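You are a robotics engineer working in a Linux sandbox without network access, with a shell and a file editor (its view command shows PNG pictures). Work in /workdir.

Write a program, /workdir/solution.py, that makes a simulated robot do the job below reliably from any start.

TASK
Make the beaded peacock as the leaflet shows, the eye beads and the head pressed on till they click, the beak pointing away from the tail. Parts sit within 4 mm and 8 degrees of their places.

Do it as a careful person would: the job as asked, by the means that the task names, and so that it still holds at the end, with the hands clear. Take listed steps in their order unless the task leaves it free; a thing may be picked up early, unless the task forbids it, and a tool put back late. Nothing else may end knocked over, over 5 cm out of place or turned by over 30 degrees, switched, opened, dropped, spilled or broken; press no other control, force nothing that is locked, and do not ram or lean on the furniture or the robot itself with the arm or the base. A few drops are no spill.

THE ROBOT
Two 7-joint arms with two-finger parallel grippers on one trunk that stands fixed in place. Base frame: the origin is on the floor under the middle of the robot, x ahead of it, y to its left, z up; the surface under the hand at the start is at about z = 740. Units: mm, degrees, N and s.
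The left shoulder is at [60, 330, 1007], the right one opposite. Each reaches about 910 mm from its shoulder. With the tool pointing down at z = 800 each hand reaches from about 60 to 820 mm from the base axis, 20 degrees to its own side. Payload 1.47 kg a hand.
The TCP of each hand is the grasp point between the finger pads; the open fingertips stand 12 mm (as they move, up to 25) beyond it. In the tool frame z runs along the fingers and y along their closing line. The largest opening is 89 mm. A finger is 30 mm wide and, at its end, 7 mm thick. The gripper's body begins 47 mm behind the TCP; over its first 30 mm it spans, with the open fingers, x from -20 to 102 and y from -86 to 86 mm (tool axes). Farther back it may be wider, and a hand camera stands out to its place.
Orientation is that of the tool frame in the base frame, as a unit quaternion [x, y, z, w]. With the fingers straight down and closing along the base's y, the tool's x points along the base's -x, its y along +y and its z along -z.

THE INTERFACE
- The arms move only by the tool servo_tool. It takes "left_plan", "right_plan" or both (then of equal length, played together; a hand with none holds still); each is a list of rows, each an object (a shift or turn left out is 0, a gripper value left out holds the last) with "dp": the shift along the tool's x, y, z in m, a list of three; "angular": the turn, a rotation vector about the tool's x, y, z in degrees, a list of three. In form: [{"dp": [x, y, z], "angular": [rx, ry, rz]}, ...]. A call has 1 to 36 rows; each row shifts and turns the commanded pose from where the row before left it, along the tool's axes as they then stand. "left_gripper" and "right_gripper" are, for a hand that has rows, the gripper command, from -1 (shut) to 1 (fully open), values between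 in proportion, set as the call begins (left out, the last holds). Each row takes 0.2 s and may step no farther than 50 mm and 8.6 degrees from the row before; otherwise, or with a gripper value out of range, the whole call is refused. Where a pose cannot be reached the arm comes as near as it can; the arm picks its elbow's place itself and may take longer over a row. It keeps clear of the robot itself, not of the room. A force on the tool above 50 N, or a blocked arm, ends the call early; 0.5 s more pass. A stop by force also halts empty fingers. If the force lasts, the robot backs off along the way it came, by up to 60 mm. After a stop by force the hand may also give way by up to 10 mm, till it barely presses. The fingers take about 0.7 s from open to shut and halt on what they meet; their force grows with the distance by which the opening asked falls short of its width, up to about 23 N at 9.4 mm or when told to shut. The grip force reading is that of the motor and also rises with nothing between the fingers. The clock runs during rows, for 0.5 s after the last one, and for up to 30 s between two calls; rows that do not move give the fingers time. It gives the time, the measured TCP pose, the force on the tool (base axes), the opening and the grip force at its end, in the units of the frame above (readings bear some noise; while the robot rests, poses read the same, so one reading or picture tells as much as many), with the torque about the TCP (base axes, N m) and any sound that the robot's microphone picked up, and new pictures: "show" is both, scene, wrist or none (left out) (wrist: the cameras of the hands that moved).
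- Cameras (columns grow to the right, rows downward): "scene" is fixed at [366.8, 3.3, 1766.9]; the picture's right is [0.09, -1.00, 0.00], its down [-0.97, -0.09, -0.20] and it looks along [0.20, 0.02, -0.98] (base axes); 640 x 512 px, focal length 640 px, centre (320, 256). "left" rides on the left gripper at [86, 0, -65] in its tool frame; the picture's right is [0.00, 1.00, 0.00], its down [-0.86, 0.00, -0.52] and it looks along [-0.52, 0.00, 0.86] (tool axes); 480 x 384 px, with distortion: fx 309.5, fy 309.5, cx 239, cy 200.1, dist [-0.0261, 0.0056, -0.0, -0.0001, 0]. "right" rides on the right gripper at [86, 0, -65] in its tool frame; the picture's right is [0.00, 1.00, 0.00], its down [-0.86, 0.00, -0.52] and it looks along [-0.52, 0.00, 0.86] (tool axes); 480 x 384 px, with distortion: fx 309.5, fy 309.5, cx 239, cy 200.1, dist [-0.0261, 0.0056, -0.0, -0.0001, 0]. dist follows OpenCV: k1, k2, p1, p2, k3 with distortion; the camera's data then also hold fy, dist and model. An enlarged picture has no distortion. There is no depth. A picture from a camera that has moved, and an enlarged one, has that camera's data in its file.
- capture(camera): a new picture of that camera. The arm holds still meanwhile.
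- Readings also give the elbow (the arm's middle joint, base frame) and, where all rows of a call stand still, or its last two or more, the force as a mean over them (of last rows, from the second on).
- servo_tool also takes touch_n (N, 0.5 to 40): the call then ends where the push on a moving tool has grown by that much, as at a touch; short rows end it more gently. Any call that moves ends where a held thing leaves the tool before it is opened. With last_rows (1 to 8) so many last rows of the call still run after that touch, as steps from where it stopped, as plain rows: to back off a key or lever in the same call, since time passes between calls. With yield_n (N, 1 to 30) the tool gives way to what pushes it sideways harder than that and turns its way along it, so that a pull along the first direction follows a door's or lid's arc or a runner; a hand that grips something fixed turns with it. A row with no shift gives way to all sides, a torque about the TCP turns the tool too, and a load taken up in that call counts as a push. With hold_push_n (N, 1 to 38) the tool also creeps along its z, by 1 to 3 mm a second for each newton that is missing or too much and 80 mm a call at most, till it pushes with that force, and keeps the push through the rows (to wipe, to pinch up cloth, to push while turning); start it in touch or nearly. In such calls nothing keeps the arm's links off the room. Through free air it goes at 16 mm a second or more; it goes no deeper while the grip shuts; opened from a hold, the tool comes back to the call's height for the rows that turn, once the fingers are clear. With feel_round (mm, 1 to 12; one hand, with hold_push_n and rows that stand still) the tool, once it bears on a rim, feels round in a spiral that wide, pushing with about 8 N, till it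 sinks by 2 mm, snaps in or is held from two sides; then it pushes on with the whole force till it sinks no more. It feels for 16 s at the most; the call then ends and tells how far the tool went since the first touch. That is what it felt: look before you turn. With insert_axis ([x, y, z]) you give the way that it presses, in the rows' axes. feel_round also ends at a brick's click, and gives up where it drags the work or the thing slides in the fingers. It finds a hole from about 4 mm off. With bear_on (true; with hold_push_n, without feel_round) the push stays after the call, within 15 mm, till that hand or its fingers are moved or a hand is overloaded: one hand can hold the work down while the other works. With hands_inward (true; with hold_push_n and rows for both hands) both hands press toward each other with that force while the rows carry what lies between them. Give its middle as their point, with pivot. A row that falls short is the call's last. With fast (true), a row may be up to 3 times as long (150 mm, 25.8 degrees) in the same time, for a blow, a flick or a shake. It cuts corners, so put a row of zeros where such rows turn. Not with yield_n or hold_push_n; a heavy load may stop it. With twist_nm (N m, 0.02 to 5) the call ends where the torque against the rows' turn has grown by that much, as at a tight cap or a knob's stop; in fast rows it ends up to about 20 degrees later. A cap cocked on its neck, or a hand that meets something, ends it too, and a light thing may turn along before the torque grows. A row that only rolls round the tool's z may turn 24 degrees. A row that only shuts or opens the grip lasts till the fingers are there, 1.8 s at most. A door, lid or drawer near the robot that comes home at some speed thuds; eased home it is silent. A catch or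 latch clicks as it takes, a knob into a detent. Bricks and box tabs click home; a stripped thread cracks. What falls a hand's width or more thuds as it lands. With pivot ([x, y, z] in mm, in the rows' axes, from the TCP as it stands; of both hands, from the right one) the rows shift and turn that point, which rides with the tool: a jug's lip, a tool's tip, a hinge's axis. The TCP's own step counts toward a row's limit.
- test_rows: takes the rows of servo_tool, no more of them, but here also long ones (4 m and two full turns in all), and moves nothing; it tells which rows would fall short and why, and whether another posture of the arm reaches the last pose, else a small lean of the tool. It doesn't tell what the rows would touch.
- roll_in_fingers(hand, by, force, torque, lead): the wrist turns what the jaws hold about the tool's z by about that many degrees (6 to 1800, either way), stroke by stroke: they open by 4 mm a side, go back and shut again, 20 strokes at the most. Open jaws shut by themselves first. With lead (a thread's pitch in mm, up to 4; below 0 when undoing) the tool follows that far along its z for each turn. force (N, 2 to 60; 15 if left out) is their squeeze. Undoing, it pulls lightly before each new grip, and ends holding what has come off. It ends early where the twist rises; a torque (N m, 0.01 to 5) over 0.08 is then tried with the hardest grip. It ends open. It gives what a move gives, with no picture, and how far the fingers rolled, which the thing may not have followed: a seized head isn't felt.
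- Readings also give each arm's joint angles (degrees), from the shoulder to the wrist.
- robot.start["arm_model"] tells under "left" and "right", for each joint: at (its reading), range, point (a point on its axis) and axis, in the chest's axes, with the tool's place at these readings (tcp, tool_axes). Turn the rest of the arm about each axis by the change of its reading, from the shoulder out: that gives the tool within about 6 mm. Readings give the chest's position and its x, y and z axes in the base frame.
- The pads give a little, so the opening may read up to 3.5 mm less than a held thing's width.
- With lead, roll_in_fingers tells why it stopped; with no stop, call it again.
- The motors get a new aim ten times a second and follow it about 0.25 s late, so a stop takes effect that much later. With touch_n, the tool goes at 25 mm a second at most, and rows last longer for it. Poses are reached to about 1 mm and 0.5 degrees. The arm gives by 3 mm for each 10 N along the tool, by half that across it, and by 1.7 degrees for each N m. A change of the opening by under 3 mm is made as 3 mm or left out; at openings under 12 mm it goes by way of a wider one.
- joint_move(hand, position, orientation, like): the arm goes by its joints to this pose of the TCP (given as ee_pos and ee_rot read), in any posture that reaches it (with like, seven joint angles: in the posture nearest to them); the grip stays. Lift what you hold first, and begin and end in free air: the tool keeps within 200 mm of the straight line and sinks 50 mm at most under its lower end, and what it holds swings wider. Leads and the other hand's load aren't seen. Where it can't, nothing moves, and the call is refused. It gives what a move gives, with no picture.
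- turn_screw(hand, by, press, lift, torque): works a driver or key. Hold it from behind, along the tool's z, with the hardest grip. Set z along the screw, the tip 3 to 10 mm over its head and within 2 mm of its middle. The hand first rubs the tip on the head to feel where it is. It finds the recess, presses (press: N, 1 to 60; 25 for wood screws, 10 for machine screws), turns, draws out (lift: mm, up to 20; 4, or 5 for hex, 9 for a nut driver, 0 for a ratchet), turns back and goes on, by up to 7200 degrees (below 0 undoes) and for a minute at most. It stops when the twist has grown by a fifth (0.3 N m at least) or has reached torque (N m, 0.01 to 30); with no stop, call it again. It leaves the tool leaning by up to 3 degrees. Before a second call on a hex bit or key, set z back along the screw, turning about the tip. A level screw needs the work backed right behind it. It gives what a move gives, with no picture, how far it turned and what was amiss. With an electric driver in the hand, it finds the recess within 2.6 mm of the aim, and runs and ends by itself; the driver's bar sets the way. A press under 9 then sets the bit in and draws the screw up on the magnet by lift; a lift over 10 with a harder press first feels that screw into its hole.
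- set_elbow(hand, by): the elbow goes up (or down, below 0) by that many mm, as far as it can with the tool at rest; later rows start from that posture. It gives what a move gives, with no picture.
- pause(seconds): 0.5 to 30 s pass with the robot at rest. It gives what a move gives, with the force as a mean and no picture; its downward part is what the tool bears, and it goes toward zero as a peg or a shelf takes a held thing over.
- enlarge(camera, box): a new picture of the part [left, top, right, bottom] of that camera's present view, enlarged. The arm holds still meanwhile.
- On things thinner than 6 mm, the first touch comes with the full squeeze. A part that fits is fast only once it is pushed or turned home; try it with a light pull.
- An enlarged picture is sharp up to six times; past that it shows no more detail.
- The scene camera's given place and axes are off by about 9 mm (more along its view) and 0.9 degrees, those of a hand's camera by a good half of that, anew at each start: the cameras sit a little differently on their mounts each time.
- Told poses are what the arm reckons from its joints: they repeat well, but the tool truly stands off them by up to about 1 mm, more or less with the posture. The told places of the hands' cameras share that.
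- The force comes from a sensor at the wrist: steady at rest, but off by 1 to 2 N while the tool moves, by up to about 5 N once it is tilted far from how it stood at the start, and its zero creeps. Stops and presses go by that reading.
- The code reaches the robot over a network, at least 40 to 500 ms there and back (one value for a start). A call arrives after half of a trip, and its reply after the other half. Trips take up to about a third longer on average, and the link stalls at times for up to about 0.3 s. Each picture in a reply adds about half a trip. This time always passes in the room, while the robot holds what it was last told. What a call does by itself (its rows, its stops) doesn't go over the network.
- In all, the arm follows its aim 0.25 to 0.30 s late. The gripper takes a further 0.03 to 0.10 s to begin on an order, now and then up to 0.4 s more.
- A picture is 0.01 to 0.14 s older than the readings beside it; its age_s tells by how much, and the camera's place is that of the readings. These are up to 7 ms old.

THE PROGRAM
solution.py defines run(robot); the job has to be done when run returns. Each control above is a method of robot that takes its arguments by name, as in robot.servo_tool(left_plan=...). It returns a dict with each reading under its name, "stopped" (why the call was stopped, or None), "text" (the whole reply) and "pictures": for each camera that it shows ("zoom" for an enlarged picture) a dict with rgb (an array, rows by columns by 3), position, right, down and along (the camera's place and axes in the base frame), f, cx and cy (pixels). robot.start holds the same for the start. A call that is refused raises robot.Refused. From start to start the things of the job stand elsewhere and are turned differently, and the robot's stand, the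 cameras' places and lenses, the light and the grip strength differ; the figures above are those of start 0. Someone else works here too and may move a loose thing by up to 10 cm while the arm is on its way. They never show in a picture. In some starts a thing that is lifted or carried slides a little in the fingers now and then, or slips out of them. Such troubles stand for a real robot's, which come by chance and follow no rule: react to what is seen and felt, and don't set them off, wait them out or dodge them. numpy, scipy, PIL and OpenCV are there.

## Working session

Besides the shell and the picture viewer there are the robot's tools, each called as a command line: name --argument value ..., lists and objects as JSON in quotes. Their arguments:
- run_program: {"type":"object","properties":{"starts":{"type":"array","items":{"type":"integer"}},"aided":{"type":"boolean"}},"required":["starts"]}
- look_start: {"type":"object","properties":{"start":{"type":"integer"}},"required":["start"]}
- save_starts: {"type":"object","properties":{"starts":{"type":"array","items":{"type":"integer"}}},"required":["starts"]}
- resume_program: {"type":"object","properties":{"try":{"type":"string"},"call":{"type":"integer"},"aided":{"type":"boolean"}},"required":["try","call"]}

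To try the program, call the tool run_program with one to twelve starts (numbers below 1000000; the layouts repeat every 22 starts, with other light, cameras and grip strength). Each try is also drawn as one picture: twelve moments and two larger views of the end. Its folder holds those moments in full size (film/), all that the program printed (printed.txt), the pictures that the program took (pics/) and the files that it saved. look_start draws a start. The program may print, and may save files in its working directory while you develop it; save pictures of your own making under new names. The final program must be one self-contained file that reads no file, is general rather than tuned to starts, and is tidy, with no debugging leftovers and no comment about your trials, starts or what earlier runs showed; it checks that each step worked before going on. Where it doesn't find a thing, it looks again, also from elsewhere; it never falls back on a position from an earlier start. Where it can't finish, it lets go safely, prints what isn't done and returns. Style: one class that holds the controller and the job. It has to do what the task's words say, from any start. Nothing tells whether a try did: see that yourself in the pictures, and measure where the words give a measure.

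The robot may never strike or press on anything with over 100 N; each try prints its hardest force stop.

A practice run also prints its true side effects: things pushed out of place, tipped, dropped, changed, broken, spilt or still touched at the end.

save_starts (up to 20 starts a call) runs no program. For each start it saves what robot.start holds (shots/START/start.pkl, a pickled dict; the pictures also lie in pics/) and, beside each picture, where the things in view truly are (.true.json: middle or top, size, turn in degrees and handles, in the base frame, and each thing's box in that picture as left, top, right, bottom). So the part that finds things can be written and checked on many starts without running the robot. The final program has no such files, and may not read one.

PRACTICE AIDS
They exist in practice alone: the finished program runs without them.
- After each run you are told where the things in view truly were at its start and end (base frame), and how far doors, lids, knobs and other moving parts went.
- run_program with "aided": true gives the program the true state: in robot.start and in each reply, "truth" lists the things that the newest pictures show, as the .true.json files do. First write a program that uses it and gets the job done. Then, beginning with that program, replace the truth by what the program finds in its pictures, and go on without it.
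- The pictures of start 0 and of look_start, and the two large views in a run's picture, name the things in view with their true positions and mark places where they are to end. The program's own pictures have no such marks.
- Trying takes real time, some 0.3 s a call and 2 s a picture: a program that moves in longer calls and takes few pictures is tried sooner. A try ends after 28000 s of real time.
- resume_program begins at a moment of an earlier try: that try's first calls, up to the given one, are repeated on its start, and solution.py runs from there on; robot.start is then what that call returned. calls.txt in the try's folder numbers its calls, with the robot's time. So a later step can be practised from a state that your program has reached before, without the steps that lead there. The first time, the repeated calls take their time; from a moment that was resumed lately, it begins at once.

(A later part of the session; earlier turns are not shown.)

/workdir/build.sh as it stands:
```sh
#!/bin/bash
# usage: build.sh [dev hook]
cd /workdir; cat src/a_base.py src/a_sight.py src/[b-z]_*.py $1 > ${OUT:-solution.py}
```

resume_program --try "027_start66" --call 685

```text
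start 66: the program ran to its end; ended at 2293 s after 343 calls; force stops 0; side effects: none; picture: runs/029_start66/film.png
truly, at the start (base frame, mm): peacock plinth middle [594.0, -12.0, 785.0], turned 174.0 degrees; quill middle [681.0, 365.0, 799.0], turned 90.0 degrees; quill middle [681.0, 323.0, 799.0], turned 90.0 degrees; large teal silk bead middle [525.0, 296.0, 757.0], turned -87.0 degrees; quill middle [681.0, 281.0, 799.0], turned 90.0 degrees; quill middle [682.0, 239.0, 799.0], turned 90.0 degrees; large teal silk bead middle [534.0, 201.0, 757.0], turned -27.0 degrees; quill middle [682.0, 197.0, 799.0], turned 90.0 degrees; lapis body bead middle [594.0, -360.0, 761.0], turned 177.0 degrees; eye bead middle [743.0, -199.0, 753.0], turned 21.0 degrees; eye bead middle [596.0, -225.0, 762.0], turned 80.0 degrees; eye bead middle [737.0, -234.0, 753.0], turned 55.0 degrees; eye bead middle [668.0, -296.0, 762.0], turned 85.0 degrees; eye bead middle [521.0, -235.0, 753.0], turned 10.0 degrees; peacock head middle [608.0, -147.0, 760.0], turned 159.0 degrees; polishing cloth middle [580.0, 600.0, 758.0], its own corners [[632.0, 676.0, 741.0], [581.0, 683.0, 748.0], [557.0, 506.0, 741.0], [662.0, 587.0, 753.0]], 29% lying open
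truly, at the end (base frame, mm): peacock plinth middle [594.0, -12.0, 785.0], turned 174.0 degrees; quill middle [543.0, -32.0, 826.0], turned 15.0 degrees; large navy silk bead middle [529.0, -30.0, 839.0], turned -93.0 degrees; quill middle [639.0, -43.0, 826.0], turned 73.0 degrees; large teal silk bead middle [597.0, 101.0, 750.0], turned 24.0 degrees; quill middle [617.0, -40.0, 841.0], turned 81.0 degrees; large navy silk bead middle [653.0, -45.0, 839.0], turned 144.0 degrees; quill middle [564.0, -34.0, 841.0], turned -82.0 degrees; large teal silk bead middle [625.0, -41.0, 858.0], turned -26.0 degrees; quill middle [590.0, -37.0, 846.0], turned 98.0 degrees; large navy silk bead middle [589.0, -37.0, 865.0], turned 82.0 degrees; lapis body bead middle [594.0, -360.0, 761.0], turned 177.0 degrees; eye bead middle [641.0, -41.0, 894.0], turned 160.0 degrees; eye bead middle [588.0, -36.0, 904.0], turned 99.0 degrees; eye bead middle [540.0, -30.0, 895.0], turned 9.0 degrees; eye bead middle [499.0, -25.0, 866.0], turned 32.0 degrees
Not done: body, head
```

```bash
cd /workdir && cut -c1-330 runs/029_start66/log.txt | head -120; grep -n "teal" runs/027_start66/log.txt | cut -c1-260
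```

```text
 686  1460 survey
 715  1520 feathers 0.54/264 0.70/268 0.64/256 0.48/265 0.68/147
 715  1520 surveyed ([594.3, -11.8, 740.3], 173.9, 'agree 0.91') missing [] [('body', 595, -360, 761), ('eye', 350, -348, 753), ('head', 607, -140, 758)]
 715  1520 TEST put 4.222842110167396 right
 719  1533 check eye moved [0.2, -0.4, 0.2] agree 0.85 of 109 o001
 722  1541 took opening 26.9 of 27.2 grip 24.0
 729  1555 STOPPED servo_tool stopped in row 3 (right hand): the force on the tool changed by as much as was asked; the commanded pose now lies on the row's line, as far along as the tool got
 732  1561 check eye moved [10.2, 0.7, 8.5] agree 0.49 of 79 o002
 732  1561 comb plan eye [726.1, -123.7, 762.1] ('right', 'cost 9.8', 'draw', [-18.1, 67.6, 0.0], 'off', [10.0, -46.3, 13.5], 'z', [0.2, 0.4, -0.9], 'open 0', '') cpu 2
 733  1561     [710.0, -124.3, 821.5] [0.1, -0.9, 0.1] None
 734  1566     [704.9, -128.1, 844.7] [0.0, -0.8, 0.2] None
 737  1573 check eye moved [7.0, 3.2, -5.2] agree 0.84 of 102 o003
 738  1573     [730.7, -188.6, 813.4] [0.1, -1.4, 0.5] None
 739  1576     [743.0, -167.1, 770.3] [0.2, -1.2, 0.4] None
 740  1579     [724.6, -101.0, 770.8] [0.0, -1.7, 0.2] None
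 741  1587     [712.3, -122.7, 814.0] [0.2, -1.4, 0.3] None
 741  1590 survey
 767  1642 feathers 0.54/263 0.70/268 0.67/257 0.46/263 0.69/147
 767  1642 surveyed ([593.9, -11.7, 740.2], 173.9, 'agree 0.90') missing [] [('body', 595, -360, 761), ('eye', 736, -72, 753), ('head', 607, -140, 757)]
 767  1642 comb plan eye [735.8, -72.1, 753.5] ('right', 'cost 10.7', 'draw', [-24.2, 14.0, 0.0], 'off', [33.0, -33.8, 25.6], 'z', [0.2, 0.4, -0.9], 'open 0', '') cpu 2
 768  1642     [629.1, -79.8, 1040.1] [0.4, -0.5, 0.8] None
 771  1655 check eye moved [0.1, -0.6, -0.4] agree 0.83 of 119 o004
 772  1655     [756.6, -128.7, 822.4] [-0.1, -1.4, 0.1] None
 773  1658     [768.7, -107.1, 779.5] [0.0, -1.7, 0.5] None
 774  1661     [744.3, -92.4, 780.0] [0.4, -1.3, 0.3] None
 775  1665     [731.5, -114.3, 822.8] [0.1, -1.3, 0.2] None
 775  1667 survey
 803  1724 feathers 0.56/264 0.69/270 0.64/257 0.46/264 0.66/147
 803  1724 surveyed ([594.4, -12.0, 740.2], 173.9, 'agree 0.91') missing [] [('body', 595, -360, 761), ('eye', 721, -62, 754), ('head', 607, -140, 758)]
 803  1724 comb plan eye [721.5, -62.2, 753.8] ('right', 'cost 7.5', 'draw', [-24.2, 14.0, 0.0], 'off', [33.0, -33.8, 25.6], 'z', [0.2, 0.4, -0.9], 'open 0', '') cpu 1
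 804  1724     [629.9, -80.0, 1040.6] [0.4, -0.7, 0.6] None
 807  1738 check eye moved [-0.1, -0.1, 0.1] agree 0.55 of 7 o005
 808  1738     [741.2, -118.0, 822.7] [0.2, -1.4, 0.0] None
 809  1740     [754.3, -96.1, 779.7] [0.2, -1.4, 0.3] None
 810  1744     [729.1, -82.1, 779.8] [0.2, -1.5, 0.1] None
 811  1748     [715.9, -104.2, 822.0] [0.0, -1.5, 0.1] None
 811  1750 survey
 838  1804 feathers 0.57/264 0.69/268 0.62/258 0.47/264 0.70/146
 838  1804 surveyed ([593.9, -12.1, 740.2], 173.9, 'agree 0.90') missing [] [('body', 595, -361, 761), ('eye', 706, -52, 753), ('head', 607, -140, 758)]
 838  1804 == no plan eye 2
 838  1804 comb plan eye [706.2, -51.6, 752.8] ('right', 'cost -0.0', 'draw', [27.0, 7.2, -0.0], 'off', [4.6, -11.9, 31.5], 'z', [-0.1, 0.5, -0.9], 'open 41', '') cpu 3
 844  1828 check eye moved [-0.2, -0.3, 0.2] agree 0.90 of 110 o006
 848  1840 SETBACK eye 2 the eye had to be moved toward the open
 848  1840 survey
 874  1894 feathers 0.56/264 0.68/268 0.67/258 0.49/264 0.66/147
 874  1894 surveyed ([594.1, -11.8, 740.2], 173.9, 'agree 0.91') missing [] [('body', 595, -360, 761), ('eye', 716, -44, 754), ('head', 607, -140, 758)]
 874  1894 == no plan eye 2
 874  1894 comb plan eye [716.1, -43.8, 753.7] ('left', 'cost -1.8', 'draw', [-0.0, -28.0, 0.0], 'off', [0.0, 49.2, 18.7], 'z', [-0.0, -0.5, -0.9], 'open 0', '') cpu 6
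 880  1923 check eye moved [-0.2, -0.2, 0.2] agree 0.92 of 119 o007
 884  1935 SETBACK eye 2 the eye had to be moved toward the open
 884  1935 survey
 910  1987 feathers 0.55/264 0.69/267 0.61/257 0.47/264 0.68/146
 910  1987 surveyed ([594.3, -11.6, 740.2], 173.9, 'agree 0.90') missing [] [('body', 595, -360, 761), ('eye', 720, -57, 753), ('head', 607, -140, 758)]
 910  1987 == plan eye 2 right cost 14.9 [719.7, -57.2, 753.4] up 0.01 slant 90 h 0 w 40.7 gc 3.7 ('rest', [420.0, 40.0, 753.6], 'up 0.0') cpu 8
 914  2009 check eye moved [0.2, -0.6, -0.2] agree 0.92 of 120 o008
 914  2009 SETBACK eye 2 the eye needs another grasp
 914  2009 == no plan eye 2
 914  2009 comb plan eye [719.9, -57.9, 753.1] ('left', 'cost -2.0', 'draw', [-0.0, -28.0, 0.0], 'off', [0.0, 49.2, 18.9], 'z', [-0.0, -0.5, -0.9], 'open 0', '') cpu 5
 921  2033 check eye moved [-0.6, -0.1, -0.2] agree 0.60 of 88 o009
 925  2046 SETBACK eye 2 the eye had to be moved toward the open
 925  2046 survey
 953  2103 feathers 0.58/264 0.67/267 0.66/258 0.49/264 0.63/146
 953  2103 surveyed ([594.1, -11.8, 740.1], 173.9, 'agree 0.90') missing [] [('body', 595, -360, 761), ('eye', 719, -72, 754), ('head', 606, -140, 758)]
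 953  2103 == plan eye 2 right cost 11.3 [719.4, -72.2, 753.5] up 0.01 slant 90 h -3 w 27.2 gc 3.0 None cpu 3
 958  2122 check eye moved [0.4, -0.4, -0.3] agree 0.86 of 109 o010
 958  2122 SETBACK eye 2 the eye needs another grasp
 958  2122 == plan eye 2 right cost 15.1 [719.9, -72.7, 753.2] up -0.04 slant 105 h -3 w 27.2 gc 3.6 ('rest', [420.0, 40.0, 753.6], 'up 0.0') cpu 9
 959  2133 TRAVEL FAILED right [716.0, -77.4, 824.5] at [731.0, -81.0, 822.6] q [15.2, 53.5, 2.8, 63.4, 12.9, 56.1, 27.5] want [11.8, 64.1, 7.8, 43.2, 12.8, 76.4, -152.6] None
 959  2133 SETBACK eye 2 the hand did not get there
 959  2133 == plan eye 2 right cost 16.3 [719.9, -72.7, 753.2] up -0.04 slant 90 h 0 w 40.7 gc 3.7 ('rest', [420.0, 40.0, 753.6], 'up 0.0') cpu 9
 966  2162 check eye moved [0.2, -0.5, 0.1] agree 0.92 of 143 o011
 969  2170 ENDWISE
 969  2170 took opening 40.8 of 40.7 grip 23.6
 976  2186 STOPPED servo_tool stopped in row 7 (right hand): the force on the tool changed by as much as was asked; the commanded pose now lies on the row's line, as far along as the tool got
 979  2192 check eye moved [-5.7, -5.7, 0.1] agree 0.82 of 119 o012
 979  2192 == plan eye 2 right cost 3.6 [415.7, 33.7, 753.7] up -0.04 slant 30 h -3 w 27.2 gc 0.7 None cpu 3
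 985  2207 check eye moved [-0.5, 0.1, 0.4] agree 0.92 of 144 o013
 988  2215 took opening 26.4 of 27.2 grip 23.5
 996  2235 TRAVEL FAILED left [576.2, 98.6, 1082.1] at [576.9, 95.6, 1082.3] q [15.3, -2.9, 1.3, 113.4, 37.6, 46.1, 8.8] want [16.9, -3.2, -0.6, 113.9, 38.1, 46.1, 8.2] None
1005  2253 sight grip [-0.7, 0.1, 1.0] [0.3, 1.0, 0.7] mouth [-0.1, 0.3, -0.0] plinth [-0.4, -0.1, -0.0] doubt 0.55 [([60, 53, 62, 40], [107, 67, 68, 46]), ([35, 93, 114, 46], [43, 138, 153, 96]), ([69, 49, 21, 120], [78, 67, 27, 153])] o014
1009  2260 thread True opening 26.4 [-0.8 -0.2 17.4] F[-0.0 0.2 0.1] | [-0.4 0.1 1.5] F[0.0 -0.4 3.1] | [0.1 -0.0 1.5] F[0.1 -0.3 4.6]
1015  2266 HEARD snap
1019  2273 push_home True opening 26.4 [-0.0 -0.6 1.4] F[-0.1 0.0 6.6] | [0.9 -0.9 1.2] F[-0.9 0.4 9.0] | [0.6 -0.4 1.1] F[-0.2 0.0 11.0] | [0.8 -0.3 0.8] F[-0.3 0.3 13.2] | [1.0 -0.7 0.5] F[-0.0 -0.2 15.3] | [0.1 -0.1 -0.2] F[-0.6 0.1 16.8]* | [-0.7 0.8 -0.1] F[0.4 -0.5 9.4] | [-0.9 0.9 0.1] F[0.8 -0.2 4.1] | [-0.9 0.3 0.2] F[1
1024  2278 confirm [0.9, 1.7, 0.7] tilt 1.0  [48, 59] [88, 103] o015
1029  2293 end cpu 138 MB 253 [('body', None), ('head', None)]
2:  75   170 surveyed ([593.9, -12.0, 740.2], 173.9, 'agree 0.94') missing [] [('body', 595, -361, 761), ('eye', 596, -225, 763), ('eye', 669, -296, 762), ('eye', 522, -235, 754), ('eye', 737, -234, 754), ('eye', 744, -199, 754), ('teal', 526, 296, 757), ('nav
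72: 358   784 == plan teal 1 left cost 1.9 [525.8, 295.7, 757.4] up 1.00 slant 30 h 0 w 18.5 gc 0.4 None cpu 1
73: 366   804 check teal moved [0.2, 0.3, 0.2] agree 0.76 of 75 o027
78: 372   819 SETBACK teal 1 the teal has left the fingers
81: 399   874 surveyed ([593.8, -12.0, 740.3], 173.8, 'agree 0.92') missing [] [('body', 595, -360, 761), ('eye', 743, -199, 753), ('eye', 738, -234, 754), ('eye', 597, -225, 763), ('eye', 522, -235, 754), ('eye', 669, -296, 763), ('teal', 627, 80, 750), ('hea
82: 399   874 == plan teal 1 left cost 1.9 [533.3, 201.2, 757.4] up 1.00 slant 30 h 0 w 18.5 gc 0.4 None cpu 1
83: 404   890 check teal moved [-0.5, -0.1, 0.0] agree 0.93 of 67 o028
89: 431   940 == plan teal 3 left cost 19.2 [626.6, 80.0, 749.9] up 0.01 slant 90 h 0 w 34.6 gc 5.5 ('rest', [420.0, 20.0, 749.2], 'up 0.0') cpu 6
90: 439   961 check teal moved [-0.2, -0.1, 0.6] agree 0.85 of 79 o031
94: 451   985 check teal moved [-2.8, -1.3, 0.2] agree 0.85 of 79 o032
95: 451   985 == plan teal 3 right cost 6.6 [417.5, 18.8, 749.4] up -0.00 slant 30 h 0 w 18.5 gc 3.0 None cpu 2
96: 458  1002 check teal moved [0.9, 0.8, 1.1] agree 0.91 of 77 o033
```

View /workdir/runs/029_start66/film.png

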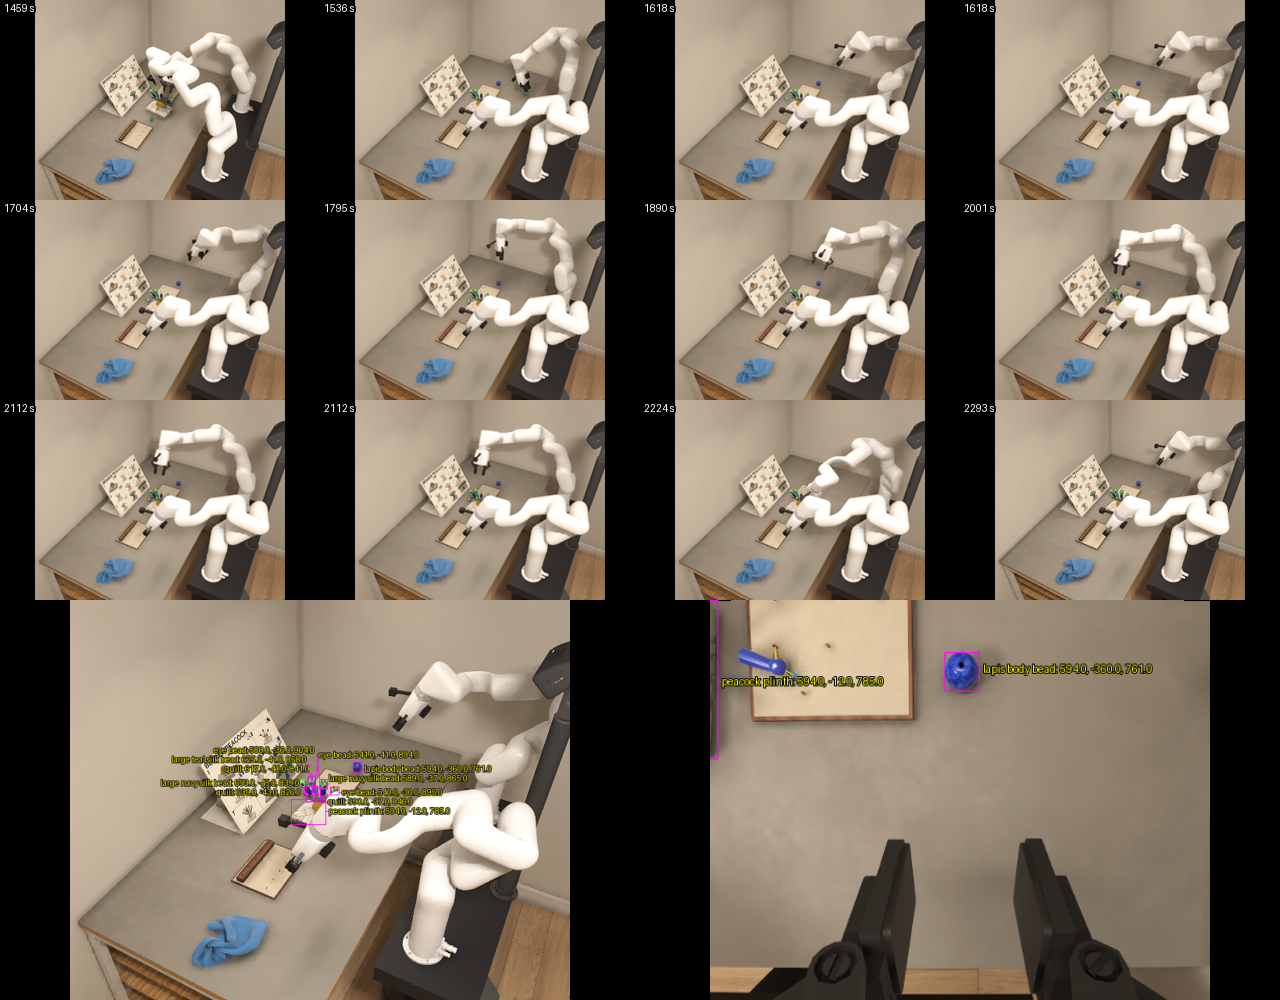

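```bash
cd /workdir && sed -i 's|^RESUME = .*|RESUME = None|; s|^STOP_AT = .*|STOP_AT = None|' dev/hook.py && head -14 dev/hook.py | tail -10 && ./build.sh dev/hook.py && rm -rf src_029 && cp -r src src_029
du -sh runs; df -h /workdir | tail -1
```

```text
cv2.setNumThreads(1)
RESUME = None
STOP_AT = None
SOFT = []
UNSETTLE = []
CROOKED = []
MOVED = []
DUMP = []
ROLL = []
ENDWISE = []
3.5G	runs
/dev/vda        252G  5.0G   77G   7% /
```

run_program --starts '[100,101,102,103,104,105,106,107,108,109,110,111]'

```text
start 100: the program ran to its end; ended at 1309 s after 801 calls; force stops 0; side effects: none; picture: runs/030_start100/film.png
truly, at the start (base frame, mm): peacock plinth middle [699.0, -31.0, 785.0], turned -9.0 degrees; quill middle [731.0, 315.0, 799.0], turned 90.0 degrees; large navy silk bead middle [681.0, 353.0, 757.0], turned -125.0 degrees; quill middle [732.0, 273.0, 799.0], turned 90.0 degrees; large teal silk bead middle [623.0, 223.0, 766.0], turned -46.0 degrees; quill middle [732.0, 231.0, 799.0], turned 90.0 degrees; large navy silk bead middle [688.0, 223.0, 766.0], turned 65.0 degrees; quill middle [732.0, 189.0, 799.0], turned 90.0 degrees; large teal silk bead middle [683.0, 149.0, 766.0], turned 36.0 degrees; quill middle [732.0, 147.0, 799.0], turned 90.0 degrees; large navy silk bead middle [571.0, 191.0, 757.0], turned -15.0 degrees; lapis body bead middle [570.0, -343.0, 761.0], turned -110.0 degrees; eye bead middle [683.0, -246.0, 762.0], turned -167.0 degrees; eye bead middle [751.0, -259.0, 762.0], turned 122.0 degrees; eye bead middle [815.0, -285.0, 753.0], turned -32.0 degrees; eye bead middle [659.0, -323.0, 762.0], turned 126.0 degrees
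truly, at the end (base frame, mm): peacock plinth middle [699.0, -31.0, 785.0], turned -9.0 degrees; quill middle [656.0, 3.0, 826.0], turned 12.0 degrees; large navy silk bead middle [702.0, -5.0, 865.0], turned -59.0 degrees; quill middle [751.0, -13.0, 826.0], turned 70.0 degrees; large navy silk bead middle [765.0, -15.0, 839.0], turned 42.0 degrees; large teal silk bead middle [738.0, -11.0, 858.0], turned 41.0 degrees; quill middle [702.0, -6.0, 846.0], turned 97.0 degrees; large navy silk bead middle [642.0, 5.0, 839.0], turned 22.0 degrees; lapis body bead middle [695.0, -55.0, 797.0], turned 170.0 degrees; eye bead middle [615.0, 9.0, 866.0], turned -79.0 degrees; eye bead middle [654.0, 4.0, 894.0], turned -56.0 degrees; eye bead middle [700.0, -6.0, 904.0], turned -83.0 degrees; eye bead middle [792.0, -19.0, 866.0], turned 161.0 degrees; eye bead middle [753.0, -14.0, 894.0], turned -148.0 degrees; peacock head middle [695.0, -59.0, 849.0], turned -10.0 degrees; polishing cloth middle [630.0, 550.0, 758.0], its own corners [[682.0, 626.0, 741.0], [631.0, 633.0, 748.0], [607.0, 456.0, 741.0], [712.0, 537.0, 753.0]], 29% lying open
The peacock is complete.

start 101: the program ran to its end; ended at 1365 s after 772 calls; force stops 0; side effects: none; picture: runs/030_start101/film.png
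truly, at the start (base frame, mm): peacock plinth middle [580.0, 35.0, 785.0], turned 47.0 degrees; quill middle [631.0, 365.0, 799.0], turned 90.0 degrees; large navy silk bead middle [510.0, 383.0, 766.0], turned 55.0 degrees; quill middle [631.0, 323.0, 799.0], turned 90.0 degrees; large teal silk bead middle [677.0, 241.0, 757.0], turned 44.0 degrees; quill middle [631.0, 281.0, 799.0], turned 90.0 degrees; large navy silk bead middle [469.0, 236.0, 757.0], turned -54.0 degrees; quill middle [632.0, 239.0, 799.0], turned 90.0 degrees; large teal silk bead middle [540.0, 196.0, 766.0], turned 90.0 degrees; quill middle [632.0, 197.0, 799.0], turned 90.0 degrees; large navy silk bead middle [464.0, 347.0, 757.0], turned 151.0 degrees; lapis body bead middle [549.0, -298.0, 770.0], turned -5.0 degrees; eye bead middle [443.0, -122.0, 753.0], turned -29.0 degrees; eye bead middle [611.0, -149.0, 762.0], turned -62.0 degrees; eye bead middle [694.0, -165.0, 753.0], turned -37.0 degrees; eye bead middle [693.0, -236.0, 753.0], turned -89.0 degrees
truly, at the end (base frame, mm): peacock plinth middle [580.0, 35.0, 785.0], turned 47.0 degrees; quill middle [594.0, 88.0, 826.0], turned 126.0 degrees; large navy silk bead middle [562.0, 54.0, 865.0], turned 72.0 degrees; quill middle [529.0, 18.0, 826.0], turned -32.0 degrees; large teal silk bead middle [585.0, 79.0, 858.0], turned -80.0 degrees; quill middle [543.0, 33.0, 841.0], turned -48.0 degrees; large navy silk bead middle [604.0, 99.0, 839.0], turned 178.0 degrees; quill middle [579.0, 73.0, 841.0], turned 150.0 degrees; large teal silk bead middle [538.0, 27.0, 858.0], turned -27.0 degrees; quill middle [562.0, 54.0, 846.0], turned 153.0 degrees; large navy silk bead middle [519.0, 7.0, 839.0], turned 17.0 degrees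; lapis body bead middle [598.0, 20.0, 797.0], turned 41.0 degrees; eye bead middle [500.0, -13.0, 866.0], turned -85.0 degrees; eye bead middle [623.0, 119.0, 866.0], turned -164.0 degrees; eye bead middle [563.0, 55.0, 904.0], turned 130.0 degrees; eye bead middle [595.0, 90.0, 894.0], turned -163.0 degrees
The peacock is complete.

start 102: the program ran to its end; ended at 1441 s after 764 calls; force stops 0; side effects: none; picture: runs/030_start102/film.png
truly, at the start (base frame, mm): peacock plinth middle [631.0, 22.0, 785.0], turned -108.0 degrees; quill middle [731.0, 365.0, 799.0], turned 90.0 degrees; large navy silk bead middle [620.0, 403.0, 757.0], turned -43.0 degrees; quill middle [731.0, 323.0, 799.0], turned 90.0 degrees; large teal silk bead middle [574.0, 254.0, 757.0], turned -127.0 degrees; quill middle [731.0, 281.0, 799.0], turned 90.0 degrees; large navy silk bead middle [817.0, 296.0, 757.0], turned 65.0 degrees; quill middle [732.0, 239.0, 799.0], turned 90.0 degrees; large teal silk bead middle [695.0, 145.0, 749.0], turned -177.0 degrees; quill middle [732.0, 197.0, 799.0], turned 90.0 degrees; large navy silk bead middle [691.0, 221.0, 766.0], turned 170.0 degrees; lapis body bead middle [641.0, -383.0, 761.0], turned 128.0 degrees; eye bead middle [800.0, -228.0, 753.0], turned -79.0 degrees; eye bead middle [755.0, -141.0, 762.0], turned -115.0 degrees; eye bead middle [705.0, -261.0, 762.0], turned 130.0 degrees; eye bead middle [579.0, -147.0, 753.0], turned 102.0 degrees
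truly, at the end (base frame, mm): peacock plinth middle [631.0, 22.0, 785.0], turned -108.0 degrees; quill middle [640.0, -31.0, 826.0], turned -8.0 degrees; large navy silk bead middle [674.0, 74.0, 839.0], turned 133.0 degrees; quill middle [670.0, 60.0, 826.0], turned 173.0 degrees; large teal silk bead middle [666.0, 48.0, 858.0], turned -51.0 degrees; quill middle [664.0, 40.0, 841.0], turned 176.0 degrees; large navy silk bead middle [655.0, 16.0, 865.0], turned -21.0 degrees; quill middle [648.0, -11.0, 841.0], turned -4.0 degrees; large teal silk bead middle [645.0, -19.0, 858.0], turned 110.0 degrees; quill middle [655.0, 15.0, 846.0], turned -3.0 degrees; large navy silk bead middle [636.0, -45.0, 839.0], turned 103.0 degrees; lapis body bead middle [608.0, 30.0, 797.0], turned -23.0 degrees; eye bead middle [627.0, -71.0, 866.0], turned 70.0 degrees; eye bead middle [683.0, 100.0, 866.0], turned -116.0 degrees; eye bead middle [671.0, 62.0, 894.0], turned -113.0 degrees; eye bead middle [641.0, -34.0, 894.0], turned 144.0 degrees
The peacock is complete.

start 103: the program ran to its end; ended at 7295 s after 3585 calls; force stops 0; side effects: none; picture: runs/030_start103/film.png
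truly, at the start (base frame, mm): peacock plinth middle [650.0, 135.0, 785.0], turned -77.0 degrees; quill middle [681.0, 465.0, 799.0], turned 90.0 degrees; large navy silk bead middle [818.0, 504.0, 757.0], turned -8.0 degrees; quill middle [681.0, 423.0, 799.0], turned 90.0 degrees; large teal silk bead middle [512.0, 454.0, 757.0], turned -143.0 degrees; quill middle [681.0, 381.0, 799.0], turned 90.0 degrees; large navy silk bead middle [515.0, 352.0, 757.0], turned 47.0 degrees; quill middle [681.0, 339.0, 799.0], turned 90.0 degrees; large teal silk bead middle [642.0, 280.0, 766.0], turned 33.0 degrees; quill middle [681.0, 297.0, 799.0], turned 90.0 degrees; large navy silk bead middle [725.0, 371.0, 757.0], turned 126.0 degrees; lapis body bead middle [561.0, -182.0, 770.0], turned -180.0 degrees; eye bead middle [650.0, -187.0, 762.0], turned -125.0 degrees; eye bead middle [737.0, -89.0, 753.0], turned -10.0 degrees; eye bead middle [485.0, -15.0, 753.0], turned -11.0 degrees; eye bead middle [607.0, -113.0, 762.0], turned 139.0 degrees
truly, at the end (base frame, mm): peacock plinth middle [650.0, 135.0, 785.0], turned -77.0 degrees; quill middle [681.0, 465.0, 799.0], turned 90.0 degrees; large navy silk bead middle [818.0, 504.0, 757.0], turned -8.0 degrees; quill middle [681.0, 423.0, 799.0], turned 90.0 degrees; large teal silk bead middle [512.0, 454.0, 757.0], turned -143.0 degrees; quill middle [681.0, 381.0, 799.0], turned 90.0 degrees; large navy silk bead middle [515.0, 352.0, 757.0], turned 47.0 degrees; quill middle [681.0, 339.0, 799.0], turned 90.0 degrees; large teal silk bead middle [642.0, 280.0, 766.0], turned 33.0 degrees; quill middle [681.0, 297.0, 799.0], turned 90.0 degrees; large navy silk bead middle [725.0, 371.0, 757.0], turned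 126.0 degrees; lapis body bead middle [561.0, -182.0, 770.0], turned -180.0 degrees; eye bead middle [650.0, -187.0, 762.0], turned -125.0 degrees; eye bead middle [737.0, -89.0, 753.0], turned -10.0 degrees; eye bead middle [485.0, -15.0, 753.0], turned -11.0 degrees; eye bead middle [607.0, -113.0, 762.0], turned 139.0 degrees
Not done: quill 1, quill 5, quill 2, quill 4, quill 3, navy 1, navy 5, navy 3, teal 2, teal 4, eye 1, eye 5, eye 2, eye 4, eye 3, body, head

start 104: the program ran to its end; ended at 1414 s after 823 calls; force stops 0; side effects: none; picture: runs/030_start104/film.png
truly, at the start (base frame, mm): peacock plinth middle [581.0, -101.0, 785.0], turned 0.0 degrees; quill middle [682.0, 265.0, 799.0], turned 90.0 degrees; large navy silk bead middle [544.0, 340.0, 757.0], turned 8.0 degrees; quill middle [682.0, 223.0, 799.0], turned 90.0 degrees; large teal silk bead middle [763.0, 165.0, 757.0], turned -165.0 degrees; quill middle [682.0, 181.0, 799.0], turned 90.0 degrees; large navy silk bead middle [751.0, 223.0, 757.0], turned 157.0 degrees; quill middle [682.0, 139.0, 799.0], turned 90.0 degrees; large teal silk bead middle [586.0, 49.0, 749.0], turned -174.0 degrees; quill middle [682.0, 97.0, 799.0], turned 90.0 degrees; large navy silk bead middle [556.0, 136.0, 766.0], turned 138.0 degrees; lapis body bead middle [521.0, -378.0, 761.0], turned -119.0 degrees; eye bead middle [741.0, -279.0, 753.0], turned -28.0 degrees; eye bead middle [585.0, -331.0, 762.0], turned 19.0 degrees; eye bead middle [521.0, -306.0, 753.0], turned -167.0 degrees; eye bead middle [767.0, -370.0, 753.0], turned 63.0 degrees
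truly, at the end (base frame, mm): peacock plinth middle [581.0, -101.0, 785.0], turned 0.0 degrees; quill middle [533.0, -76.0, 826.0], turned -55.0 degrees; large navy silk bead middle [519.0, -76.0, 839.0], turned -48.0 degrees; quill middle [630.0, -75.0, 826.0], turned 101.0 degrees; large teal silk bead middle [547.0, -76.0, 858.0], turned 16.0 degrees; quill middle [555.0, -76.0, 841.0], turned -90.0 degrees; large navy silk bead middle [581.0, -75.0, 865.0], turned -128.0 degrees; quill middle [608.0, -75.0, 841.0], turned 104.0 degrees; large teal silk bead middle [616.0, -74.0, 858.0], turned 11.0 degrees; quill middle [581.0, -74.0, 846.0], turned 106.0 degrees; large navy silk bead middle [644.0, -74.0, 839.0], turned 95.0 degrees; lapis body bead middle [582.0, -124.0, 797.0], turned 158.0 degrees; eye bead middle [532.0, -77.0, 894.0], turned -55.0 degrees; eye bead middle [492.0, -76.0, 866.0], turned -45.0 degrees; eye bead middle [671.0, -74.0, 866.0], turned 132.0 degrees; eye bead middle [581.0, -74.0, 904.0], turned 84.0 degrees
The peacock is complete.

start 105: the program ran to its end; ended at 1332 s after 712 calls; force stops 0; side effects: none; picture: runs/030_start105/film.png
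truly, at the start (base frame, mm): peacock plinth middle [637.0, -10.0, 785.0], turned 178.0 degrees; quill middle [732.0, 365.0, 799.0], turned 90.0 degrees; large navy silk bead middle [675.0, 385.0, 766.0], turned -53.0 degrees; quill middle [732.0, 323.0, 799.0], turned 90.0 degrees; large teal silk bead middle [584.0, 281.0, 757.0], turned -10.0 degrees; quill middle [732.0, 281.0, 799.0], turned 90.0 degrees; large navy silk bead middle [797.0, 317.0, 757.0], turned 23.0 degrees; quill middle [732.0, 239.0, 799.0], turned 90.0 degrees; large teal silk bead middle [604.0, 380.0, 766.0], turned 18.0 degrees; quill middle [732.0, 197.0, 799.0], turned 90.0 degrees; large navy silk bead middle [657.0, 276.0, 766.0], turned 28.0 degrees; lapis body bead middle [596.0, -281.0, 770.0], turned 14.0 degrees; eye bead middle [680.0, -171.0, 762.0], turned -150.0 degrees; eye bead middle [563.0, -132.0, 753.0], turned 148.0 degrees; eye bead middle [794.0, -276.0, 753.0], turned -113.0 degrees; eye bead middle [788.0, -220.0, 753.0], turned -27.0 degrees
truly, at the end (base frame, mm): peacock plinth middle [637.0, -10.0, 785.0], turned 178.0 degrees; large navy silk bead middle [573.0, -34.0, 839.0], turned -125.0 degrees; quill middle [684.0, -38.0, 826.0], turned 77.0 degrees; large teal silk bead middle [601.0, -36.0, 858.0], turned 155.0 degrees; quill middle [662.0, -37.0, 841.0], turned 90.0 degrees; large navy silk bead middle [636.0, -37.0, 865.0], turned 1.0 degrees; quill middle [609.0, -36.0, 841.0], turned -79.0 degrees; large teal silk bead middle [670.0, -38.0, 858.0], turned 66.0 degrees; quill middle [636.0, -37.0, 846.0], turned 87.0 degrees; large navy silk bead middle [698.0, -39.0, 839.0], turned -33.0 degrees; lapis body bead middle [638.0, 14.0,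 797.0], turned 81.0 degrees; eye bead middle [726.0, -40.0, 866.0], turned -151.0 degrees; eye bead middle [685.0, -39.0, 894.0], turned 8.0 degrees; eye bead middle [546.0, -33.0, 866.0], turned -20.0 degrees; eye bead middle [586.0, -36.0, 894.0], turned -63.0 degrees; eye bead middle [636.0, -38.0, 904.0], turned -76.0 degrees
The peacock is complete.

start 106: the program ran to its end; ended at 1537 s after 880 calls; force stops 0; side effects: none; picture: runs/030_start106/film.png
truly, at the start (base frame, mm): peacock plinth middle [633.0, 11.0, 785.0], turned -82.0 degrees; quill middle [681.0, 315.0, 799.0], turned 90.0 degrees; large navy silk bead middle [606.0, 333.0, 766.0], turned 144.0 degrees; quill middle [682.0, 273.0, 799.0], turned 90.0 degrees; large teal silk bead middle [514.0, 213.0, 749.0], turned -93.0 degrees; quill middle [682.0, 231.0, 799.0], turned 90.0 degrees; large navy silk bead middle [760.0, 240.0, 757.0], turned 99.0 degrees; quill middle [682.0, 189.0, 799.0], turned 90.0 degrees; large teal silk bead middle [570.0, 144.0, 766.0], turned 71.0 degrees; quill middle [682.0, 147.0, 799.0], turned 90.0 degrees; large navy silk bead middle [769.0, 306.0, 757.0], turned -104.0 degrees; lapis body bead middle [585.0, -423.0, 761.0], turned 180.0 degrees; eye bead middle [730.0, -336.0, 753.0], turned 59.0 degrees; eye bead middle [753.0, -285.0, 753.0], turned 128.0 degrees; eye bead middle [649.0, -335.0, 762.0], turned 122.0 degrees; eye bead middle [569.0, -260.0, 762.0], turned 61.0 degrees
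truly, at the end (base frame, mm): peacock plinth middle [633.0, 11.0, 785.0], turned -82.0 degrees; quill middle [652.0, 62.0, 826.0], turned -161.0 degrees; large navy silk bead middle [649.0, 76.0, 839.0], turned 46.0 degrees; quill middle [666.0, -34.0, 826.0], turned 19.0 degrees; large teal silk bead middle [664.0, -20.0, 858.0], turned -45.0 degrees; quill middle [655.0, 40.0, 841.0], turned -177.0 degrees; large navy silk bead middle [659.0, 16.0, 865.0], turned 34.0 degrees; quill middle [663.0, -12.0, 841.0], turned 21.0 degrees; large teal silk bead middle [653.0, 48.0, 858.0], turned 176.0 degrees; quill middle [659.0, 15.0, 846.0], turned 20.0 degrees; large navy silk bead middle [668.0, -48.0, 839.0], turned 172.0 degrees; lapis body bead middle [610.0, 7.0, 797.0], turned 78.0 degrees; eye bead middle [666.0, -36.0, 894.0], turned -174.0 degrees; eye bead middle [651.0, 63.0, 894.0], turned -145.0 degrees; eye bead middle [672.0, -75.0, 866.0], turned 118.0 degrees; eye bead middle [645.0, 103.0, 866.0], turned -73.0 degrees
The peacock is complete.

start 107: the program ran to its end; ended at 6597 s after 2771 calls; force stops 0; side effects: none; picture: runs/030_start107/film.png
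truly, at the start (base frame, mm): peacock plinth middle [521.0, 23.0, 785.0], turned 119.0 degrees; quill middle [632.0, 365.0, 799.0], turned 90.0 degrees; large navy silk bead middle [580.0, 184.0, 766.0], turned -134.0 degrees; quill middle [632.0, 323.0, 799.0], turned 90.0 degrees; large teal silk bead middle [675.0, 238.0, 757.0], turned -180.0 degrees; quill middle [632.0, 281.0, 799.0], turned 90.0 degrees; large navy silk bead middle [708.0, 289.0, 757.0], turned -69.0 degrees; quill middle [632.0, 239.0, 799.0], turned 90.0 degrees; large teal silk bead middle [484.0, 198.0, 757.0], turned 73.0 degrees; quill middle [632.0, 197.0, 799.0], turned 90.0 degrees; large navy silk bead middle [585.0, 299.0, 766.0], turned -136.0 degrees; lapis body bead middle [536.0, -345.0, 761.0], turned -179.0 degrees; eye bead middle [653.0, -164.0, 762.0], turned -171.0 degrees; eye bead middle [555.0, -174.0, 762.0], turned 4.0 degrees; eye bead middle [459.0, -267.0, 753.0], turned -130.0 degrees; eye bead middle [690.0, -286.0, 753.0], turned -117.0 degrees
truly, at the end (base frame, mm): peacock plinth middle [508.0, -20.0, 785.0], turned 145.0 degrees; quill middle [454.0, -14.0, 826.0], turned 66.0 degrees; large navy silk bead middle [465.0, 135.0, 776.0], turned -109.0 degrees; quill middle [533.0, -68.0, 826.0], turned 67.0 degrees; large teal silk bead middle [675.0, 238.0, 757.0], turned -180.0 degrees; quill middle [515.0, -57.0, 841.0], turned 13.0 degrees; large navy silk bead middle [708.0, 289.0, 757.0], turned -69.0 degrees; quill middle [464.0, 52.0, 827.0], turned 3.0 degrees; large teal silk bead middle [466.0, 220.0, 750.0], turned 58.0 degrees; quill middle [379.0, 226.0, 746.0], turned 177.0 degrees; large navy silk bead middle [395.0, 207.0, 750.0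], turned 6.0 degrees; lapis body bead middle [536.0, -345.0, 761.0], turned -179.0 degrees; eye bead middle [653.0, -164.0, 763.0], turned -179.0 degrees; eye bead middle [555.0, -175.0, 763.0], turned 4.0 degrees; eye bead middle [459.0, -267.0, 753.0], turned -130.0 degrees; eye bead middle [690.0, -286.0, 753.0], turned -117.0 degrees
Not done: quill 4, quill 3, navy 1, navy 5, navy 3, teal 2, teal 4, eye 1, eye 5, eye 2, eye 4, eye 3, body, head

start 108: the program ran to its end; ended at 1502 s after 886 calls; force stops 0; side effects: none; picture: runs/030_start108/film.png
truly, at the start (base frame, mm): peacock plinth middle [610.0, 43.0, 785.0], turned 55.0 degrees; quill middle [681.0, 365.0, 799.0], turned 90.0 degrees; large navy silk bead middle [555.0, 378.0, 766.0], turned 125.0 degrees; quill middle [681.0, 323.0, 799.0], turned 90.0 degrees; large teal silk bead middle [532.0, 284.0, 757.0], turned 171.0 degrees; quill middle [681.0, 281.0, 799.0], turned 90.0 degrees; large navy silk bead middle [635.0, 320.0, 766.0], turned -55.0 degrees; quill middle [682.0, 239.0, 799.0], turned 90.0 degrees; large teal silk bead middle [618.0, 188.0, 766.0], turned 115.0 degrees; quill middle [682.0, 197.0, 799.0], turned 90.0 degrees; large navy silk bead middle [555.0, 230.0, 766.0], turned 1.0 degrees; lapis body bead middle [535.0, -298.0, 761.0], turned 118.0 degrees; eye bead middle [675.0, -246.0, 762.0], turned -58.0 degrees; eye bead middle [743.0, -176.0, 753.0], turned -109.0 degrees; eye bead middle [547.0, -208.0, 762.0], turned -77.0 degrees; eye bead middle [600.0, -202.0, 762.0], turned 61.0 degrees
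truly, at the end (base frame, mm): peacock plinth middle [610.0, 43.0, 785.0], turned 55.0 degrees; quill middle [617.0, 97.0, 826.0], turned 156.0 degrees; large navy silk bead middle [555.0, 6.0, 839.0], turned 7.0 degrees; quill middle [562.0, 18.0, 826.0], turned -44.0 degrees; large teal silk bead middle [570.0, 28.0, 858.0], turned 32.0 degrees; quill middle [575.0, 35.0, 841.0], turned -48.0 degrees; large navy silk bead middle [588.0, 56.0, 865.0], turned -10.0 degrees; quill middle [604.0, 79.0, 841.0], turned -21.0 degrees; large teal silk bead middle [609.0, 86.0, 858.0], turned -153.0 degrees; quill middle [588.0, 57.0, 846.0], turned -18.0 degrees; large navy silk bead middle [625.0, 108.0, 839.0], turned 86.0 degrees; lapis body bead middle [630.0, 29.0, 797.0], turned 62.0 degrees; eye bead middle [618.0, 98.0, 894.0], turned -50.0 degrees; eye bead middle [588.0, 55.0, 904.0], turned 2.0 degrees; eye bead middle [539.0, -18.0, 866.0], turned 112.0 degrees; eye bead middle [641.0, 131.0, 866.0], turned -156.0 degrees
The peacock is complete.

start 109: the program ran to its end; ended at 1440 s after 839 calls; force stops 0; side effects: none; picture: runs/030_start109/film.png
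truly, at the start (base frame, mm): peacock plinth middle [637.0, 141.0, 785.0], turned -21.0 degrees; quill middle [751.0, 469.0, 799.0], turned 86.0 degrees; large navy silk bead middle [582.0, 497.0, 757.0], turned -66.0 degrees; quill middle [747.0, 427.0, 799.0], turned 86.0 degrees; large teal silk bead middle [581.0, 424.0, 757.0], turned 136.0 degrees; quill middle [744.0, 385.0, 799.0], turned 86.0 degrees; large navy silk bead middle [652.0, 361.0, 766.0], turned 86.0 degrees; quill middle [741.0, 343.0, 799.0], turned 86.0 degrees; large teal silk bead middle [582.0, 294.0, 757.0], turned 17.0 degrees; quill middle [738.0, 301.0, 799.0], turned 86.0 degrees; large navy silk bead middle [697.0, 341.0, 766.0], turned 14.0 degrees; lapis body bead middle [646.0, -260.0, 761.0], turned 32.0 degrees; eye bead middle [695.0, -185.0, 762.0], turned 164.0 degrees; eye bead middle [805.0, -74.0, 753.0], turned 34.0 degrees; eye bead middle [578.0, -132.0, 753.0], turned 123.0 degrees; eye bead middle [805.0, -145.0, 753.0], turned 32.0 degrees
truly, at the end (base frame, mm): peacock plinth middle [640.0, 146.0, 785.0], turned -25.0 degrees; quill middle [649.0, 169.0, 846.0], turned 19.0 degrees; large navy silk bead middle [594.0, 196.0, 839.0], turned -148.0 degrees; quill middle [675.0, 158.0, 841.0], turned -9.0 degrees; large teal silk bead middle [682.0, 155.0, 858.0], turned -6.0 degrees; quill middle [626.0, 181.0, 841.0], turned 138.0 degrees; large navy silk bead middle [707.0, 142.0, 839.0], turned 144.0 degrees; quill middle [694.0, 149.0, 826.0], turned 54.0 degrees; large teal silk bead middle [619.0, 184.0, 858.0], turned 3.0 degrees; quill middle [607.0, 190.0, 826.0], turned -150.0 degrees; large navy silk bead middle [648.0, 170.0, 865.0], turned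 -12.0 degrees; lapis body bead middle [630.0, 125.0, 797.0], turned -34.0 degrees; eye bead middle [569.0, 207.0, 866.0], turned -94.0 degrees; eye bead middle [647.0, 169.0, 904.0], turned -172.0 degrees; eye bead middle [732.0, 130.0, 866.0], turned 152.0 degrees; eye bead middle [696.0, 148.0, 894.0], turned -136.0 degrees
The peacock is complete.

start 110: the program ran to its end; ended at 1411 s after 829 calls; force stops 0; side effects: none; picture: runs/030_start110/film.png
truly, at the start (base frame, mm): peacock plinth middle [594.0, -12.0, 785.0], turned 174.0 degrees; quill middle [681.0, 365.0, 799.0], turned 90.0 degrees; large navy silk bead middle [569.0, 157.0, 757.0], turned -169.0 degrees; quill middle [681.0, 323.0, 799.0], turned 90.0 degrees; large teal silk bead middle [525.0, 296.0, 757.0], turned -87.0 degrees; quill middle [681.0, 281.0, 799.0], turned 90.0 degrees; large navy silk bead middle [580.0, 242.0, 766.0], turned -88.0 degrees; quill middle [682.0, 239.0, 799.0], turned 90.0 degrees; large teal silk bead middle [534.0, 201.0, 757.0], turned -27.0 degrees; quill middle [682.0, 197.0, 799.0], turned 90.0 degrees; large navy silk bead middle [612.0, 288.0, 766.0], turned 102.0 degrees; lapis body bead middle [594.0, -360.0, 761.0], turned 177.0 degrees; eye bead middle [743.0, -199.0, 753.0], turned 21.0 degrees; eye bead middle [596.0, -225.0, 762.0], turned 80.0 degrees; eye bead middle [737.0, -234.0, 753.0], turned 55.0 degrees; eye bead middle [668.0, -296.0, 762.0], turned 85.0 degrees
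truly, at the end (base frame, mm): peacock plinth middle [594.0, -12.0, 785.0], turned 174.0 degrees; large navy silk bead middle [529.0, -30.0, 839.0], turned -89.0 degrees; quill middle [639.0, -43.0, 826.0], turned 73.0 degrees; large teal silk bead middle [626.0, -42.0, 858.0], turned 81.0 degrees; quill middle [617.0, -41.0, 841.0], turned 70.0 degrees; large navy silk bead middle [653.0, -45.0, 839.0], turned 143.0 degrees; quill middle [564.0, -35.0, 841.0], turned -82.0 degrees; large teal silk bead middle [556.0, -35.0, 858.0], turned 141.0 degrees; quill middle [592.0, -37.0, 846.0], turned 95.0 degrees; large navy silk bead middle [593.0, -37.0, 865.0], turned 83.0 degrees; lapis body bead middle [596.0, 12.0, 797.0], turned 4.0 degrees; eye bead middle [594.0, -36.0, 904.0], turned -104.0 degrees; eye bead middle [502.0, -26.0, 866.0], turned -29.0 degrees; eye bead middle [541.0, -33.0, 894.0], turned 78.0 degrees; eye bead middle [641.0, -43.0, 894.0], turned 154.0 degrees; eye bead middle [680.0, -48.0, 866.0], turned 163.0 degrees
The peacock is complete.

start 111: the program ran to its end; ended at 1304 s after 813 calls; force stops 0; side effects: none; picture: runs/030_start111/film.png
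truly, at the start (base frame, mm): peacock plinth middle [616.0, -7.0, 785.0], turned -64.0 degrees; quill middle [681.0, 315.0, 799.0], turned 90.0 degrees; large navy silk bead middle [652.0, 127.0, 766.0], turned -81.0 degrees; quill middle [682.0, 273.0, 799.0], turned 90.0 degrees; large teal silk bead middle [727.0, 306.0, 757.0], turned 62.0 degrees; quill middle [682.0, 231.0, 799.0], turned 90.0 degrees; large navy silk bead middle [651.0, 257.0, 766.0], turned 28.0 degrees; quill middle [682.0, 189.0, 799.0], turned 90.0 degrees; large teal silk bead middle [566.0, 140.0, 766.0], turned -13.0 degrees; quill middle [682.0, 147.0, 799.0], turned 90.0 degrees; large navy silk bead middle [605.0, 195.0, 766.0], turned 54.0 degrees; lapis body bead middle [538.0, -411.0, 761.0], turned 149.0 degrees; eye bead middle [657.0, -229.0, 762.0], turned 21.0 degrees; eye bead middle [738.0, -242.0, 753.0], turned -13.0 degrees; eye bead middle [638.0, -309.0, 762.0], turned 51.0 degrees; eye bead middle [596.0, -197.0, 762.0], turned -59.0 degrees
truly, at the end (base frame, mm): peacock plinth middle [616.0, -7.0, 785.0], turned -64.0 degrees; quill middle [618.0, 48.0, 826.0], turned -164.0 degrees; large navy silk bead middle [640.0, 2.0, 865.0], turned -141.0 degrees; large teal silk bead middle [655.0, -27.0, 858.0], turned -6.0 degrees; large teal silk bead middle [624.0, 36.0, 858.0], turned -61.0 degrees; quill middle [640.0, 3.0, 846.0], turned 42.0 degrees; large navy silk bead middle [612.0, 61.0, 839.0], turned 165.0 degrees; lapis body bead middle [595.0, -18.0, 797.0], turned -52.0 degrees; eye bead middle [679.0, -76.0, 866.0], turned 94.0 degrees; eye bead middle [640.0, 2.0, 904.0], turned 139.0 degrees; eye bead middle [600.0, 86.0, 866.0], turned -84.0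 degrees; eye bead middle [662.0, -40.0, 894.0], turned -157.0 degrees; eye bead middle [617.0, 49.0, 894.0], turned -139.0 degrees; peacock head middle [591.0, -19.0, 849.0], turned -67.0 degrees; polishing cloth middle [580.0, 550.0, 758.0], its own corners [[632.0, 626.0, 741.0], [581.0, 633.0, 748.0], [557.0, 456.0, 741.0], [662.0, 537.0, 753.0]], 29% lying open; eye bead board middle [630.0, -260.0, 748.0], turned -90.0 degrees
The peacock is complete.
```

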